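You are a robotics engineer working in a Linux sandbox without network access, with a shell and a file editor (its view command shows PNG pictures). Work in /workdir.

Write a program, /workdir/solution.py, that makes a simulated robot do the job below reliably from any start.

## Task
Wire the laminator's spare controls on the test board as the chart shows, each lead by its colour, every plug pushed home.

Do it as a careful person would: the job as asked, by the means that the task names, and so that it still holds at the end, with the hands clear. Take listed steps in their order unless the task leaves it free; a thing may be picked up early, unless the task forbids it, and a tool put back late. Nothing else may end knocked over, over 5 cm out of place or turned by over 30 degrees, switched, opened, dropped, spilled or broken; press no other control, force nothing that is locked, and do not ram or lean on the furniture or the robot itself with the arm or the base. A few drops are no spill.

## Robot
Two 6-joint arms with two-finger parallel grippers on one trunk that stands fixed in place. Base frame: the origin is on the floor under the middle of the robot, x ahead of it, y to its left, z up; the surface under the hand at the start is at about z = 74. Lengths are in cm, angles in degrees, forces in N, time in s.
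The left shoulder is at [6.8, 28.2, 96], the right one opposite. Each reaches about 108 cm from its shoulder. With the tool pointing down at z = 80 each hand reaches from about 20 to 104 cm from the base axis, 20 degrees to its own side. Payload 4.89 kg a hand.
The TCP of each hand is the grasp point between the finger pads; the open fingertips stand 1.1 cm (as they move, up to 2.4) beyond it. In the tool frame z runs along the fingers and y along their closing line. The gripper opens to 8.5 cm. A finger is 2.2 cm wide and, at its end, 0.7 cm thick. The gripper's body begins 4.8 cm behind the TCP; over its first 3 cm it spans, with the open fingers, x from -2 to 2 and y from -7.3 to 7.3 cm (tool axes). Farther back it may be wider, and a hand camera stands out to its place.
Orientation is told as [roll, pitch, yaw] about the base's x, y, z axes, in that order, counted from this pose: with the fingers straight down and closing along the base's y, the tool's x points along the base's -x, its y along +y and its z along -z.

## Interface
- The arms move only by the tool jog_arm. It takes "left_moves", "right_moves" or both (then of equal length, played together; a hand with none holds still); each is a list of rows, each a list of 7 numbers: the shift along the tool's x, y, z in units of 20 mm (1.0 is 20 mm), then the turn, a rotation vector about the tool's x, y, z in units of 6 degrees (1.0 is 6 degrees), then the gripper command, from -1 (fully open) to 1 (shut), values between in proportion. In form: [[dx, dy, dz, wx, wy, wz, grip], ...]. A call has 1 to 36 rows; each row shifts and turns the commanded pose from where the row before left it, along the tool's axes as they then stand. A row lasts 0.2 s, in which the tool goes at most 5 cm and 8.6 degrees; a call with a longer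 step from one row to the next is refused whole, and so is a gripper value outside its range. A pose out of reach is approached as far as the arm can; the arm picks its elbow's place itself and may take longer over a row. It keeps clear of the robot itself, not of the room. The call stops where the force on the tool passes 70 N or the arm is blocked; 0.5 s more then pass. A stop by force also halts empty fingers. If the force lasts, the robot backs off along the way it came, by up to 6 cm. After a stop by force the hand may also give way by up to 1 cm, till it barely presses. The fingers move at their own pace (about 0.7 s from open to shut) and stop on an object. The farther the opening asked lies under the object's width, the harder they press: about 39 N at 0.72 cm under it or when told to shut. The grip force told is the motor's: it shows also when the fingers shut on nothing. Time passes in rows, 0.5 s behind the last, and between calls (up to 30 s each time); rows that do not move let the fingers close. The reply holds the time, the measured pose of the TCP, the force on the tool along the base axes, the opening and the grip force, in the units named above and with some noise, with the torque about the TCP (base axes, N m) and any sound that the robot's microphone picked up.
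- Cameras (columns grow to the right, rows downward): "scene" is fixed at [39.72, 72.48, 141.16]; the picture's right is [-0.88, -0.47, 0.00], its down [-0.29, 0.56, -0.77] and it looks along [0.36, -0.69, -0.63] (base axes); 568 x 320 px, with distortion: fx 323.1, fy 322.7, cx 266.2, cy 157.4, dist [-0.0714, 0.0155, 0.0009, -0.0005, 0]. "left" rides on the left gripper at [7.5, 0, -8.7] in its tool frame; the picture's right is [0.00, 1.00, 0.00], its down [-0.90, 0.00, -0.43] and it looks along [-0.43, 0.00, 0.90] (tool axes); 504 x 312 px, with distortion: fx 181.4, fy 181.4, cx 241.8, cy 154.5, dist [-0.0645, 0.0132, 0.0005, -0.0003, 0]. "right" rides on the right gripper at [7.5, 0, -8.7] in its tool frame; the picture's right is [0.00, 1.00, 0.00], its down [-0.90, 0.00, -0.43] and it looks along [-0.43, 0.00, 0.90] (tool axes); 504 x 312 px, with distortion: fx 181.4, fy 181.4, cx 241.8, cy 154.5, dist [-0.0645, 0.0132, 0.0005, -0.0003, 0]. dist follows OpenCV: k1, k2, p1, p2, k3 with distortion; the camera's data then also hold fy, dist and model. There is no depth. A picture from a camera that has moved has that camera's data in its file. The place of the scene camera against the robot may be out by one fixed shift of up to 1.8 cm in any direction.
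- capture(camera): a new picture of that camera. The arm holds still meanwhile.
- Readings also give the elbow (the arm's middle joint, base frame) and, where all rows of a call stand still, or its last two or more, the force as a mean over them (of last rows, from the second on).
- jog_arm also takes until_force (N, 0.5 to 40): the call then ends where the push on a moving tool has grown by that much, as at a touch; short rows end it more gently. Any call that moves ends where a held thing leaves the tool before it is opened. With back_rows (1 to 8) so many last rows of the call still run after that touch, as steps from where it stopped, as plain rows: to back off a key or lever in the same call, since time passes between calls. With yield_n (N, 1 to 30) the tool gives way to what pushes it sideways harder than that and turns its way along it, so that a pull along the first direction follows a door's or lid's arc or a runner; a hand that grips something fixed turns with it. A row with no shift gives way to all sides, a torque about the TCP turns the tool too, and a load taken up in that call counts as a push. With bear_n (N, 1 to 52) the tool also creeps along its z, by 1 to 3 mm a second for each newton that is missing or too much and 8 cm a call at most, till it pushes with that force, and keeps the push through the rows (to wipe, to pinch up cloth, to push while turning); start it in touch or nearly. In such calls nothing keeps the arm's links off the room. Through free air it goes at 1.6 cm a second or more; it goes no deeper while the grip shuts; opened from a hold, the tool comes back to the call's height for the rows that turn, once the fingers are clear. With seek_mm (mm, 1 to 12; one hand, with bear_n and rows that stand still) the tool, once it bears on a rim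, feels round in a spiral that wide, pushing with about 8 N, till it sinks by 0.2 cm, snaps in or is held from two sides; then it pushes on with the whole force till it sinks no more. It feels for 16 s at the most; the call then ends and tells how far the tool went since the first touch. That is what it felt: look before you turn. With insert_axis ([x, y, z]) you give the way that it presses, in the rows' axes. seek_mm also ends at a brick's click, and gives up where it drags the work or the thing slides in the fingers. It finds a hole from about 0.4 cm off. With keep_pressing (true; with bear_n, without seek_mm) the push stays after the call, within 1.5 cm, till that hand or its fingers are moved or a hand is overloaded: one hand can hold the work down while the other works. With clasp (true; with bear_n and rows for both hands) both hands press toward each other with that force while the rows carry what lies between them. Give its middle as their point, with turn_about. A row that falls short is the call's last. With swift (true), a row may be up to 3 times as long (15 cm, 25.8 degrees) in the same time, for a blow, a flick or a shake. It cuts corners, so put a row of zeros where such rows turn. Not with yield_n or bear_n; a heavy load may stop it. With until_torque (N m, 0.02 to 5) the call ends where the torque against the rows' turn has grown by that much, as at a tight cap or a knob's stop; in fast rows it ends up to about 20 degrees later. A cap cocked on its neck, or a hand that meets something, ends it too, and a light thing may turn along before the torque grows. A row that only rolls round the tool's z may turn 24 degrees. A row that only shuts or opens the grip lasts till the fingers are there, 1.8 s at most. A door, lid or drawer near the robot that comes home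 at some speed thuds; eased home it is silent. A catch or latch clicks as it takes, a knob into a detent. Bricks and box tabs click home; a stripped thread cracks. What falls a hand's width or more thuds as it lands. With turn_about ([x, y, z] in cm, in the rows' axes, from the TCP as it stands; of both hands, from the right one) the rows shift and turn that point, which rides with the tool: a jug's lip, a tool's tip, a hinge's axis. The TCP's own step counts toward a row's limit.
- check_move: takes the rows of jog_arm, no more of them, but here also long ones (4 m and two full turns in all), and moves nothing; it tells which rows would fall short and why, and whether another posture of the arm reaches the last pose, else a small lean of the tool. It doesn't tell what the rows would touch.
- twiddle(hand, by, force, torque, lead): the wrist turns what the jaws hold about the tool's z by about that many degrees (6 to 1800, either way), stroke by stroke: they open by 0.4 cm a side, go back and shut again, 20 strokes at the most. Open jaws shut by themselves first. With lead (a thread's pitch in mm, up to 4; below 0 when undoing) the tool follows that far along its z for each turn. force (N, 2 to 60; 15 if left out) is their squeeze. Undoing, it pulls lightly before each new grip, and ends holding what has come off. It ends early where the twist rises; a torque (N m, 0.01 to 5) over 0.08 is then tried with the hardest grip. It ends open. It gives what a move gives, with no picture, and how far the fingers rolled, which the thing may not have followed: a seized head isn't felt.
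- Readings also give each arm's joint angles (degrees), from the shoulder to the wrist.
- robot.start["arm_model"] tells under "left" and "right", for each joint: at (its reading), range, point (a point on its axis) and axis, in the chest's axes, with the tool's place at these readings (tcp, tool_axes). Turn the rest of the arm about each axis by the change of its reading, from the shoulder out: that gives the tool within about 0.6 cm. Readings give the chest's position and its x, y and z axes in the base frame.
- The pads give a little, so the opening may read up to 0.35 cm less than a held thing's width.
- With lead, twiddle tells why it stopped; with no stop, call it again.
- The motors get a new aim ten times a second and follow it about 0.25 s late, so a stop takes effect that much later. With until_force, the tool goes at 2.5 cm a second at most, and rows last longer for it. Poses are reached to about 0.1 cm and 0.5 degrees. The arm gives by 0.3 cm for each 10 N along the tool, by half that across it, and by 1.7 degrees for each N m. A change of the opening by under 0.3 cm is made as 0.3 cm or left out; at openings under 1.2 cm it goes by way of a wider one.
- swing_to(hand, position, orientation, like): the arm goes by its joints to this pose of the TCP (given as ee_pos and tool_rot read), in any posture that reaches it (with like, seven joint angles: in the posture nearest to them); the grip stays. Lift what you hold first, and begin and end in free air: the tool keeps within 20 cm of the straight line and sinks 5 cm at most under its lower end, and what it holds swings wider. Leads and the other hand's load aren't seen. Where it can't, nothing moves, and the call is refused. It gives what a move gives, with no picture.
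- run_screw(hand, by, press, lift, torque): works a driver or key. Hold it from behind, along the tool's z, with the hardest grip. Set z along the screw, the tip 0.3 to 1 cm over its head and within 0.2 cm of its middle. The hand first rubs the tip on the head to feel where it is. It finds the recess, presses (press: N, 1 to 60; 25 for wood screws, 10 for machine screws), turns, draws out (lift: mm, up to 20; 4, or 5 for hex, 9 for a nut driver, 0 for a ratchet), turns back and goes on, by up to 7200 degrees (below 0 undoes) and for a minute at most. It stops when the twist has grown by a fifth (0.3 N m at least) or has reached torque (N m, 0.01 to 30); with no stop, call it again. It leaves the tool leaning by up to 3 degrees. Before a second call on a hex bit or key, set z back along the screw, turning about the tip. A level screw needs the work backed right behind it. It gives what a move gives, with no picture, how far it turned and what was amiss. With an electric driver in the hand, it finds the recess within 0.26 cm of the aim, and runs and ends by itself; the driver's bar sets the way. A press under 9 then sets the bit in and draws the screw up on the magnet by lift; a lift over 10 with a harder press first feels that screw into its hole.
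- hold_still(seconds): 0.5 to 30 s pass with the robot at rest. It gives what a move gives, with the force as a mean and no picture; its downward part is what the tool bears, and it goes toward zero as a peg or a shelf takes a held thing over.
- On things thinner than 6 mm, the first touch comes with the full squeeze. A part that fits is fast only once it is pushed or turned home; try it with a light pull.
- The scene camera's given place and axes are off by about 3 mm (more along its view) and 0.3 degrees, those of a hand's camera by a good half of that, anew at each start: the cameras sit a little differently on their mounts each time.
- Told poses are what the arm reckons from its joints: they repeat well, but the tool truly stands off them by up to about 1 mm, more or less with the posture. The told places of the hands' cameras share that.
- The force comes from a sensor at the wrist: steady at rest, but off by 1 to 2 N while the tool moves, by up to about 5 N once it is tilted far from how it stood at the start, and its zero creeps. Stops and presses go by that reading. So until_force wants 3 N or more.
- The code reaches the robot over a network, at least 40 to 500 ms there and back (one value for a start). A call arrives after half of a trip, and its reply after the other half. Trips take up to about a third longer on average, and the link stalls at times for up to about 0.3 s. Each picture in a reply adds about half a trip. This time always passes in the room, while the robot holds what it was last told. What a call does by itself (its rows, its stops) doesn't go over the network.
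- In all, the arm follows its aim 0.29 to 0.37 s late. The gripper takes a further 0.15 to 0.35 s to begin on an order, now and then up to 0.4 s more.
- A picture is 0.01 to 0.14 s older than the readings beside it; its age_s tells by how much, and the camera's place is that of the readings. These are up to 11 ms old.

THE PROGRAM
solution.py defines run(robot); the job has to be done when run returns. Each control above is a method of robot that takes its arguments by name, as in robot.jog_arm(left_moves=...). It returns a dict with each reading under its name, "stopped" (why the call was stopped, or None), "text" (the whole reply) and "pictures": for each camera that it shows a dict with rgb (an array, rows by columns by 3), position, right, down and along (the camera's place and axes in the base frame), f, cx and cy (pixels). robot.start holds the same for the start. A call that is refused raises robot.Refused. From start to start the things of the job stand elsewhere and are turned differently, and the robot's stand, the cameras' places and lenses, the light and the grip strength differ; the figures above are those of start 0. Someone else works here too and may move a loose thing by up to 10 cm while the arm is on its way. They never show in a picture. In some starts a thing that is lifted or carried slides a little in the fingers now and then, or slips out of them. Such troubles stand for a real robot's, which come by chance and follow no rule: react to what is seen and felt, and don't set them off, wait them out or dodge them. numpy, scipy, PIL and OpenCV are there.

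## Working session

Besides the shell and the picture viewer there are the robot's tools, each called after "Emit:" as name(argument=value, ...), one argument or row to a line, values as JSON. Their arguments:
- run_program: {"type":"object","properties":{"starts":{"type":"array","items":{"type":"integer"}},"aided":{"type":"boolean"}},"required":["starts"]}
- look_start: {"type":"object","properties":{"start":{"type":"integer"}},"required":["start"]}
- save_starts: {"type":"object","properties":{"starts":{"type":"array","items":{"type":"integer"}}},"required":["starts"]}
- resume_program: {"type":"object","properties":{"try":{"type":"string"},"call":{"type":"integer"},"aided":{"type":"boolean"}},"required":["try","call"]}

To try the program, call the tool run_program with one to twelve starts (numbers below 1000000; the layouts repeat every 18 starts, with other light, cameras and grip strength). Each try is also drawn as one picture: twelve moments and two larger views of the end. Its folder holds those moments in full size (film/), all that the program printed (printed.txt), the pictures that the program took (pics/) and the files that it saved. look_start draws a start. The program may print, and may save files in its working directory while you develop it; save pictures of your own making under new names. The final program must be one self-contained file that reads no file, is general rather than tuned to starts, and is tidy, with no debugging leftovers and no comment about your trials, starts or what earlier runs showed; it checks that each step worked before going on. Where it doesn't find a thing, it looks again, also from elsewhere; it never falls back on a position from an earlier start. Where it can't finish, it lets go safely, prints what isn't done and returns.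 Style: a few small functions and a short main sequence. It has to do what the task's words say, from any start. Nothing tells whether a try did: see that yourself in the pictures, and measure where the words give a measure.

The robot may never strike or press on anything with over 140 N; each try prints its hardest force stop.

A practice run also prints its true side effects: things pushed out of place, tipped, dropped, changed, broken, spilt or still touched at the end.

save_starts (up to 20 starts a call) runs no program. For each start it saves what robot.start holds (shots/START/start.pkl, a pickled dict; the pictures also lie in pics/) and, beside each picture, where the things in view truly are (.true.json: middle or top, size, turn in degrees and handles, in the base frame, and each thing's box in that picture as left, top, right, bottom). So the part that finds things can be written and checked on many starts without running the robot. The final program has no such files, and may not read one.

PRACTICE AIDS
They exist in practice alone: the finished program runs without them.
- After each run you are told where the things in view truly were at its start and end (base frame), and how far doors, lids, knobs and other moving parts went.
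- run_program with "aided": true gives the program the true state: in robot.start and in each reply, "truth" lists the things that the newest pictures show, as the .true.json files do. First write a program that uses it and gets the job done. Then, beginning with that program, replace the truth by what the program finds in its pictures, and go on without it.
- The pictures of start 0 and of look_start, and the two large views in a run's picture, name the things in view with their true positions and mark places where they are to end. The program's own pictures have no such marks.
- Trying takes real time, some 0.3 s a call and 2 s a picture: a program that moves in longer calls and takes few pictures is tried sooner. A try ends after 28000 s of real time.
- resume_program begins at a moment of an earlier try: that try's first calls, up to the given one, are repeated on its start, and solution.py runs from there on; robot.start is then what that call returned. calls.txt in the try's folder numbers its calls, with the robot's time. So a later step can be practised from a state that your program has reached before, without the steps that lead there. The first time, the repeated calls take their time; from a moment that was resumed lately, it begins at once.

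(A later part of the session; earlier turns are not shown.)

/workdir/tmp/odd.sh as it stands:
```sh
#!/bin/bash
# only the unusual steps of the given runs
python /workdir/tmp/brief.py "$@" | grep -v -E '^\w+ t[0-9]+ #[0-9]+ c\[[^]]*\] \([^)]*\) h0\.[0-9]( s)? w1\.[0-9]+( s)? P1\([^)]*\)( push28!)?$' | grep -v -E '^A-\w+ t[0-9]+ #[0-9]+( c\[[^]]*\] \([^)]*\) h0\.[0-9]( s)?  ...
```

Emit:
run_program(
  starts=[0,1,4,5,6,8,9,10,11,12],
)

```text
start 0: the program ran to its end; ended at 1221 s after 752 calls; force stops 0; side effects: none; picture: runs/009_start0/film.png
truly, at the start (base frame, cm): blue lead middle [69.6, 33.0, 74.3]; blue plug middle [80.1, 30.6, 74.7], turned -118.0 degrees; blue plug middle [77.5, 25.7, 74.7], turned -118.0 degrees; purple lead middle [64.0, 43.4, 74.3]; purple plug middle [74.6, 43.5, 74.7], turned -104.0 degrees; purple plug middle [73.2, 38.0, 74.7], turned -104.0 degrees; red lead middle [67.4, 5.9, 74.3]; red plug middle [77.6, 8.2, 74.7], turned -93.0 degrees; red plug middle [77.3, 2.6, 74.7], turned -93.0 degrees; orange lead middle [71.5, 13.1, 74.3]; orange plug middle [81.1, 17.3, 74.7], turned -82.0 degrees; orange plug middle [81.9, 11.7, 74.7], turned -82.0 degrees; white lead middle [64.6, -9.2, 74.4]; white plug middle [74.7, -11.4, 74.7], turned -116.0 degrees; white plug middle [72.5, -16.5, 74.7], turned -120.0 degrees; yellow lead middle [65.6, -4.0, 74.4]
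truly, at the end (base frame, cm): blue lead middle [75.7, 38.4, 76.1]; blue plug middle [85.9, 41.7, 78.0], turned -90.0 degrees; blue plug middle [85.9, 35.3, 78.0], turned -90.0 degrees; purple lead middle [75.9, 24.9, 76.1]; purple plug middle [85.9, 30.5, 78.0], turned -90.0 degrees; purple plug middle [85.8, 19.3, 78.0], turned -90.0 degrees; red lead middle [76.0, 19.3, 76.1]; red plug middle [85.6, 25.7, 78.0], turned -90.0 degrees; red plug middle [85.6, 13.0, 78.0], turned -90.0 degrees; orange lead middle [75.9, 2.4, 76.2]; orange plug middle [85.6, 8.2, 78.0], turned -90.0 degrees; orange plug middle [85.6, -3.0, 78.0], turned -90.0 degrees; white lead middle [78.6, -9.4, 77.0]; white plug middle [85.6, 3.3, 78.0], turned 91.0 degrees; white plug middle [85.6, -19.0, 78.0], turned -90.0 degrees; yellow lead middle [79.2, -14.4, 76.7]
fails 0 probes 16 grasps 24 pulls 0

start 1: the program ran to its end; ended at 1351 s after 784 calls; force stops 0; side effects: none; picture: runs/009_start1/film.png
truly, at the start (base frame, cm): blue lead middle [70.4, 29.6, 74.3]; blue plug middle [81.0, 33.0, 74.7], turned -97.0 degrees; blue plug middle [80.3, 27.4, 74.7], turned -97.0 degrees; purple lead middle [61.9, 33.4, 74.3]; purple plug middle [70.8, 39.4, 74.7], turned -71.0 degrees; purple plug middle [72.6, 34.1, 74.7], turned -71.0 degrees; red lead middle [68.6, 7.0, 74.3]; red plug middle [78.6, 10.3, 74.7], turned -87.0 degrees; red plug middle [78.9, 4.7, 74.7], turned -87.0 degrees; orange lead middle [71.7, 15.8, 74.3]; orange plug middle [81.4, 19.5, 74.7], turned -84.0 degrees; orange plug middle [82.0, 14.0, 74.7], turned -84.0 degrees; white lead middle [72.5, -9.8, 74.3]; white plug middle [82.5, -13.5, 74.7], turned -124.0 degrees; white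 plug middle [79.1, -17.9, 74.7], turned -126.0 degrees; yellow lead middle [70.4, -0.3, 74.6]
truly, at the end (base frame, cm): blue lead middle [76.0, 36.7, 76.1]; blue plug middle [85.9, 41.7, 78.0], turned -90.0 degrees; blue plug middle [85.8, 35.3, 78.0], turned -90.0 degrees; purple lead middle [75.9, 24.9, 76.1]; purple plug middle [85.9, 30.5, 78.0], turned -90.0 degrees; purple plug middle [85.9, 19.3, 78.0], turned -90.0 degrees; red lead middle [76.0, 19.3, 76.0]; red plug middle [85.6, 25.7, 78.0], turned -90.0 degrees; red plug middle [85.6, 13.0, 78.0], turned -90.0 degrees; orange lead middle [75.9, 2.5, 76.1]; orange plug middle [85.6, 8.2, 78.0], turned -90.0 degrees; orange plug middle [85.6, -3.0, 78.0], turned -90.0 degrees; white lead middle [77.3, -7.9, 76.4]; white plug middle [85.6, 3.4, 78.0], turned -90.0 degrees; white plug middle [85.6, -19.0, 78.0], turned -91.0 degrees; yellow lead middle [78.0, -16.2, 76.8]
fails 0 probes 16 grasps 24 pulls 2

start 4: the program ran to its end; ended at 1503 s after 899 calls; force stops 0; side effects: none; picture: runs/009_start4/film.png
truly, at the start (base frame, cm): blue lead middle [63.8, 30.4, 74.3]; blue plug middle [74.4, 32.5, 74.7], turned -93.0 degrees; blue plug middle [74.1, 27.0, 74.7], turned -93.0 degrees; purple lead middle [67.3, 44.5, 74.3]; purple plug middle [77.7, 46.7, 74.7], turned -93.0 degrees; purple plug middle [77.4, 41.1, 74.7], turned -93.0 degrees; red lead middle [70.4, 2.9, 74.3]; red plug middle [80.0, 7.3, 74.7], turned -81.0 degrees; red plug middle [80.8, 1.7, 74.7], turned -81.0 degrees; orange lead middle [70.2, 15.3, 74.3]; orange plug middle [79.2, 20.6, 74.7], turned -75.0 degrees; orange plug middle [80.7, 15.2, 74.7], turned -75.0 degrees; white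 lead middle [65.7, -11.8, 74.4]; white plug middle [75.9, -12.5, 74.7], turned -110.0 degrees; white plug middle [74.7, -17.7, 74.7], turned -108.0 degrees; yellow lead middle [68.7, -6.1, 74.4]
truly, at the end (base frame, cm): blue lead middle [75.7, 38.4, 76.2]; blue plug middle [85.9, 41.7, 78.0], turned -90.0 degrees; blue plug middle [85.9, 35.3, 78.0], turned -90.0 degrees; purple lead middle [75.9, 24.9, 76.0]; purple plug middle [85.8, 30.5, 77.9], turned -90.0 degrees; purple plug middle [85.8, 19.3, 78.0], turned -90.0 degrees; red lead middle [76.0, 19.2, 76.1]; red plug middle [85.6, 25.7, 78.0], turned -90.0 degrees; red plug middle [85.6, 13.0, 78.0], turned -90.0 degrees; orange lead middle [75.8, 2.6, 77.6]; orange plug middle [85.6, 8.1, 78.0], turned -90.0 degrees; white lead middle [79.3, -8.3, 77.6]; white plug middle [85.6, -18.9, 78.0], turned -93.0 degrees; white plug middle [85.6, 3.2, 78.0], turned -86.0 degrees; yellow lead middle [77.4, -13.1, 76.7]; yellow plug middle [81.2, -9.0, 74.7], turned 89.0 degrees
CAP
fails 0 probes 15 grasps 21 pulls 11

start 5: the program ran to its end; ended at 1216 s after 804 calls; force stops 0; side effects: none; picture: runs/009_start5/film.png
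truly, at the start (base frame, cm): blue lead middle [67.9, 28.0, 74.3]; blue plug middle [77.8, 32.0, 74.7], turned -81.0 degrees; blue plug middle [78.6, 27.3, 74.7], turned -82.0 degrees; purple lead middle [70.0, 41.5, 74.3]; purple plug middle [79.9, 45.6, 74.7], turned -82.0 degrees; purple plug middle [80.6, 40.1, 74.7], turned -82.0 degrees; red lead middle [69.9, 5.7, 74.3]; red plug middle [79.8, 9.2, 74.7], turned -86.0 degrees; red plug middle [80.2, 3.6, 74.7], turned -86.0 degrees; orange lead middle [72.1, 21.1, 74.3]; orange plug middle [82.6, 19.8, 74.7], turned -112.0 degrees; orange plug middle [80.3, 14.6, 74.7], turned -112.0 degrees; white lead middle [71.4, -17.0, 74.3]; white plug middle [81.1, -12.1, 74.7], turned -75.0 degrees; white plug middle [81.7, -17.7, 74.7], turned -80.0 degrees; yellow lead middle [64.2, -2.3, 74.3]
truly, at the end (base frame, cm): blue lead middle [75.7, 38.4, 76.1]; blue plug middle [85.9, 41.7, 78.0], turned -90.0 degrees; blue plug middle [85.9, 35.3, 78.0], turned -90.0 degrees; purple lead middle [75.9, 24.9, 76.2]; purple plug middle [85.8, 30.5, 78.0], turned -90.0 degrees; purple plug middle [85.8, 19.3, 78.0], turned -90.0 degrees; red lead middle [76.0, 19.5, 76.1]; red plug middle [85.6, 25.7, 78.0], turned -90.0 degrees; red plug middle [85.6, 13.0, 78.0], turned -90.0 degrees; orange lead middle [75.9, 2.6, 76.0]; orange plug middle [85.6, 8.2, 78.0], turned -90.0 degrees; orange plug middle [85.6, -3.0, 78.0], turned -91.0 degrees; white lead middle [77.3, -7.8, 76.4]; white plug middle [85.6, 3.4, 78.0], turned -90.0 degrees; white plug middle [85.6, -19.0, 78.0], turned -91.0 degrees; yellow lead middle [76.4, -15.8, 76.1]
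fails 0 probes 16 grasps 23 pulls 4

start 6: the program ran to its end; ended at 1208 s after 808 calls; force stops 0; side effects: none; picture: runs/009_start6/film.png
truly, at the start (base frame, cm): blue lead middle [69.8, 24.5, 74.5]; blue plug middle [78.8, 30.6, 74.7], turned -68.0 degrees; blue plug middle [80.4, 25.3, 74.7], turned -72.0 degrees; purple lead middle [69.9, 43.3, 74.3]; purple plug middle [80.5, 42.2, 74.7], turned -111.0 degrees; purple plug middle [78.5, 37.0, 74.7], turned -111.0 degrees; red lead middle [70.6, 12.1, 74.3]; red plug middle [81.0, 10.6, 74.7], turned -114.0 degrees; red plug middle [78.7, 5.5, 74.7], turned -115.0 degrees; orange lead middle [72.2, 19.2, 74.3]; orange plug middle [82.5, 20.3, 74.7], turned -98.0 degrees; orange plug middle [81.8, 15.2, 74.7], turned -96.0 degrees; white lead middle [64.3, -15.9, 74.4]; white plug middle [73.5, -10.6, 74.7], turned -75.0 degrees; white plug middle [74.9, -16.0, 74.7], turned -77.0 degrees; yellow lead middle [71.4, -6.7, 74.3]
truly, at the end (base frame, cm): blue lead middle [75.7, 38.4, 76.1]; blue plug middle [85.9, 41.7, 78.0], turned -90.0 degrees; blue plug middle [85.9, 35.3, 78.0], turned -90.0 degrees; purple lead middle [75.9, 24.8, 76.3]; purple plug middle [85.8, 30.5, 78.0], turned -90.0 degrees; purple plug middle [85.9, 19.3, 78.0], turned -90.0 degrees; red lead middle [76.0, 19.3, 76.4]; red plug middle [85.6, 13.0, 78.0], turned 90.0 degrees; red plug middle [85.6, 25.7, 78.0], turned 90.0 degrees; orange lead middle [77.0, 2.5, 76.6]; orange plug middle [85.6, -3.0, 78.0], turned -90.0 degrees; orange plug middle [85.6, 8.1, 78.1], turned -90.0 degrees; white lead middle [77.3, -8.0, 76.6]; white plug middle [85.6, 3.3, 78.0], turned -90.0 degrees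; white plug middle [85.6, -19.0, 78.0], turned -90.0 degrees; yellow lead middle [76.4, -15.8, 76.1]
fails 1 probes 16 grasps 22 pulls 5

start 8: the program ran to its end; ended at 1503 s after 758 calls; force stops 0; side effects: none; picture: runs/009_start8/film.png
truly, at the start (base frame, cm): blue lead middle [65.7, 30.9, 74.3]; blue plug middle [76.5, 31.2, 74.7], turned -104.0 degrees; blue plug middle [75.2, 25.7, 74.7], turned -104.0 degrees; purple lead middle [69.3, 45.2, 74.3]; purple plug middle [80.0, 44.8, 74.7], turned -107.0 degrees; purple plug middle [78.3, 39.5, 74.7], turned -107.0 degrees; red lead middle [68.3, 7.7, 74.3]; red plug middle [78.8, 7.9, 74.7], turned -104.0 degrees; red plug middle [77.4, 2.5, 74.7], turned -104.0 degrees; orange lead middle [72.0, 21.7, 74.3]; orange plug middle [82.2, 23.8, 74.7], turned -94.0 degrees; orange plug middle [81.9, 18.2, 74.7], turned -94.0 degrees; white lead middle [63.2, -8.6, 74.3]; white plug middle [73.2, -12.0, 74.7], turned -123.0 degrees; white plug middle [70.1, -16.8, 74.7], turned -126.0 degrees; yellow lead middle [71.2, -5.2, 74.3]
truly, at the end (base frame, cm): blue lead middle [74.3, 41.8, 75.2]; blue plug middle [79.0, 55.4, 74.7], turned -35.0 degrees; blue plug middle [85.9, 35.3, 78.0], turned -90.0 degrees; purple lead middle [75.9, 24.9, 76.2]; purple plug middle [85.9, 30.5, 78.0], turned -90.0 degrees; purple plug middle [85.8, 19.3, 78.0], turned -90.0 degrees; red lead middle [76.1, 19.3, 76.5]; red plug middle [85.6, 13.0, 78.0], turned 90.0 degrees; red plug middle [85.6, 25.7, 78.0], turned 90.0 degrees; orange lead middle [75.9, 2.7, 76.1]; orange plug middle [85.6, 8.2, 78.0], turned -90.0 degrees; orange plug middle [85.6, -3.0, 78.0], turned -91.0 degrees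; white lead middle [77.3, -8.0, 76.5]; white plug middle [85.6, 3.3, 78.0], turned -89.0 degrees; white plug middle [85.6, -19.0, 78.0], turned -91.0 degrees; yellow lead middle [76.4, -15.8, 76.0]
CAP
fails 0 probes 15 grasps 23 pulls 2

start 9: the program ran to its end; ended at 1520 s after 792 calls; force stops 0; side effects: none; picture: runs/009_start9/film.png
truly, at the start (base frame, cm): blue lead middle [67.7, 33.0, 74.4]; blue plug middle [78.3, 31.3, 74.7], turned -112.0 degrees; blue plug middle [76.4, 26.7, 74.7], turned -111.0 degrees; purple lead middle [67.3, 39.6, 74.4]; purple plug middle [77.0, 44.1, 74.7], turned -81.0 degrees; purple plug middle [77.9, 38.5, 74.7], turned -81.0 degrees; red lead middle [69.1, 10.8, 74.4]; red plug middle [79.5, 8.7, 74.7], turned -117.0 degrees; red plug middle [76.7, 3.8, 74.7], turned -116.0 degrees; orange lead middle [67.8, 10.9, 74.5]; orange plug middle [74.2, 18.8, 74.7], turned -55.0 degrees; orange plug middle [76.8, 15.9, 74.7], turned -51.0 degrees; white lead middle [69.3, -10.6, 74.3]; white plug middle [79.5, -13.1, 74.7], turned -119.0 degrees; white plug middle [76.8, -18.0, 74.7], turned -120.0 degrees; yellow lead middle [63.7, -0.4, 74.3]
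truly, at the end (base frame, cm): blue lead middle [79.0, 34.9, 75.5]; blue plug middle [85.9, 41.7, 78.0], turned -90.0 degrees; blue plug middle [83.3, 42.3, 74.7], turned -6.0 degrees; purple lead middle [77.6, 24.1, 75.6]; purple plug middle [84.6, 23.4, 74.7], turned 119.0 degrees; purple plug middle [85.8, 19.4, 78.0], turned 89.0 degrees; red lead middle [68.4, 13.2, 74.9]; red plug middle [75.8, 21.4, 74.9], turned -54.0 degrees; red plug middle [77.6, 16.5, 74.7], turned -53.0 degrees; orange lead middle [62.2, 13.1, 74.5]; orange plug middle [69.8, 18.8, 74.8], turned 131.0 degrees; orange plug middle [71.5, 16.8, 74.7], turned 100.0 degrees; white lead middle [77.3, -7.9, 76.5]; white plug middle [85.6, 3.4, 78.0], turned -90.0 degrees; white plug middle [85.6, -19.0, 78.0], turned -90.0 degrees; yellow lead middle [76.4, -15.8, 76.1]
CAP
fails 0 probes 10 grasps 18 pulls 10

start 10: the program ran to its end; ended at 1518 s after 801 calls; force stops 0; side effects: none; picture: runs/009_start10/film.png
truly, at the start (base frame, cm): blue lead middle [70.0, 31.5, 74.3]; blue plug middle [80.6, 33.0, 74.7], turned -97.0 degrees; blue plug middle [79.9, 27.5, 74.7], turned -97.0 degrees; purple lead middle [61.4, 38.0, 74.2]; purple plug middle [71.0, 42.8, 74.7], turned -78.0 degrees; purple plug middle [72.1, 37.4, 74.7], turned -78.0 degrees; red lead middle [66.5, 4.8, 74.6]; red plug middle [74.6, 9.9, 74.8], turned 132.0 degrees; red plug middle [76.6, 5.8, 74.7], turned 90.0 degrees; orange lead middle [68.3, 15.5, 74.3]; orange plug middle [77.8, 19.9, 74.7], turned -81.0 degrees; orange plug middle [78.7, 14.3, 74.7], turned -81.0 degrees; white lead middle [59.8, -17.8, 74.1]; white plug middle [68.2, -11.5, 74.7], turned -69.0 degrees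; white plug middle [70.3, -16.7, 74.7], turned -69.0 degrees; yellow lead middle [69.9, -3.6, 74.3]
truly, at the end (base frame, cm): blue lead middle [75.7, 38.5, 76.6]; blue plug middle [85.9, 35.3, 78.0], turned 90.0 degrees; blue plug middle [85.9, 41.7, 78.0], turned 89.0 degrees; purple lead middle [71.9, 20.7, 75.3]; purple plug middle [68.3, 34.3, 74.7], turned 1.0 degrees; purple plug middle [85.9, 19.3, 78.0], turned -90.0 degrees; red lead middle [76.0, 19.4, 76.1]; red plug middle [85.6, 25.7, 78.0], turned -90.0 degrees; red plug middle [85.6, 13.0, 78.0], turned -90.0 degrees; orange lead middle [75.9, 2.5, 76.1]; orange plug middle [85.5, 8.2, 78.0], turned -90.0 degrees; orange plug middle [85.6, -3.0, 78.0], turned -91.0 degrees; white lead middle [77.3, -7.9, 76.5]; white plug middle [85.6, 3.3, 78.0], turned -90.0 degrees; white plug middle [85.6, -19.0, 78.0], turned -90.0 degrees; yellow lead middle [76.4, -15.8, 76.1]
CAP
fails 0 probes 15 grasps 21 pulls 6

start 11: the program ran to its end; ended at 1375 s after 800 calls; force stops 0; side effects: none; picture: runs/009_start11/film.png
truly, at the start (base frame, cm): blue lead middle [66.5, 27.4, 74.3]; blue plug middle [77.0, 29.4, 74.7], turned -94.0 degrees; blue plug middle [76.6, 23.8, 74.7], turned -94.0 degrees; purple lead middle [64.3, 37.9, 74.3]; purple plug middle [73.8, 42.8, 74.7], turned -78.0 degrees; purple plug middle [75.0, 37.3, 74.7], turned -78.0 degrees; red lead middle [66.2, 9.3, 74.4]; red plug middle [76.6, 8.8, 74.7], turned -106.0 degrees; red plug middle [75.2, 4.0, 74.7], turned -107.0 degrees; orange lead middle [64.7, 16.2, 74.3]; orange plug middle [74.9, 19.5, 74.7], turned -87.0 degrees; orange plug middle [74.5, 14.5, 74.7], turned -80.0 degrees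; white lead middle [63.9, -13.2, 74.3]; white plug middle [74.4, -12.8, 74.7], turned -103.0 degrees; white plug middle [73.1, -18.2, 74.7], turned -103.0 degrees; yellow lead middle [71.5, -8.8, 74.3]
truly, at the end (base frame, cm): blue lead middle [75.7, 38.4, 76.1]; blue plug middle [85.9, 41.7, 78.0], turned -90.0 degrees; blue plug middle [85.9, 35.3, 78.0], turned -90.0 degrees; purple lead middle [75.9, 24.9, 76.1]; purple plug middle [85.8, 30.5, 78.0], turned -90.0 degrees; purple plug middle [85.8, 19.3, 78.0], turned -90.0 degrees; red lead middle [76.0, 19.3, 76.0]; red plug middle [85.6, 25.7, 78.0], turned -90.0 degrees; red plug middle [85.6, 13.0, 78.0], turned -90.0 degrees; orange lead middle [75.8, 2.5, 76.4]; orange plug middle [85.6, 8.2, 78.0], turned -90.0 degrees; orange plug middle [85.6, -3.0, 78.0], turned -90.0 degrees; white lead middle [77.4, -7.8, 76.2]; white plug middle [85.6, 3.4, 78.0], turned -90.0 degrees; white plug middle [85.6, -19.0, 78.0], turned -91.0 degrees; yellow lead middle [74.4, 1.3, 74.6]
Not done: no yellow plug in relay coil.
Not done: no yellow plug in thermostat switch.
fails 0 probes 14 grasps 22 pulls 1

start 12: the program ran to its end; ended at 1529 s after 914 calls; force stops 0; side effects: none; picture: runs/009_start12/film.png
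truly, at the start (base frame, cm): blue lead middle [72.4, 35.3, 74.3]; blue plug middle [82.4, 31.3, 74.7], turned -127.0 degrees; blue plug middle [79.0, 26.8, 74.7], turned -127.0 degrees; purple lead middle [63.4, 38.9, 74.3]; purple plug middle [74.0, 40.4, 74.7], turned -98.0 degrees; purple plug middle [73.3, 35.0, 74.7], turned -96.0 degrees; red lead middle [70.1, 8.2, 74.6]; red plug middle [80.5, 9.7, 74.7], turned -94.0 degrees; red plug middle [79.9, 4.2, 74.7], turned -100.0 degrees; orange lead middle [69.9, 11.5, 74.3]; orange plug middle [77.3, 18.7, 74.7], turned -61.0 degrees; orange plug middle [80.2, 14.0, 74.7], turned -62.0 degrees; white lead middle [64.9, -18.9, 74.3]; white plug middle [73.6, -12.9, 74.7], turned -71.0 degrees; white plug middle [75.4, -18.1, 74.7], turned -71.0 degrees; yellow lead middle [69.9, 1.6, 74.5]
truly, at the end (base frame, cm): blue lead middle [74.1, 28.0, 75.5]; blue plug middle [72.0, 38.0, 74.7], turned -3.0 degrees; blue plug middle [74.7, 38.6, 74.8], turned 6.0 degrees; purple lead middle [73.6, 26.0, 75.4]; purple plug middle [77.5, 39.5, 74.7], turned -37.0 degrees; purple plug middle [85.8, 19.3, 78.0], turned -91.0 degrees; red lead middle [76.1, 18.7, 76.2]; red plug middle [85.6, 25.7, 78.0], turned -90.0 degrees; red plug middle [85.6, 12.9, 77.9], turned -83.0 degrees; orange lead middle [76.1, 8.2, 76.3]; orange plug middle [85.6, 8.2, 78.0], turned -91.0 degrees; orange plug middle [76.9, -1.9, 74.9], turned -152.0 degrees; white lead middle [77.3, -7.8, 76.5]; white plug middle [85.6, 3.3, 78.0], turned -90.0 degrees; white plug middle [85.6, -19.0, 78.0], turned -91.0 degrees; yellow lead middle [77.8, -10.4, 75.8]
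CAP
fails 2 probes 13 grasps 21 pulls 11
```

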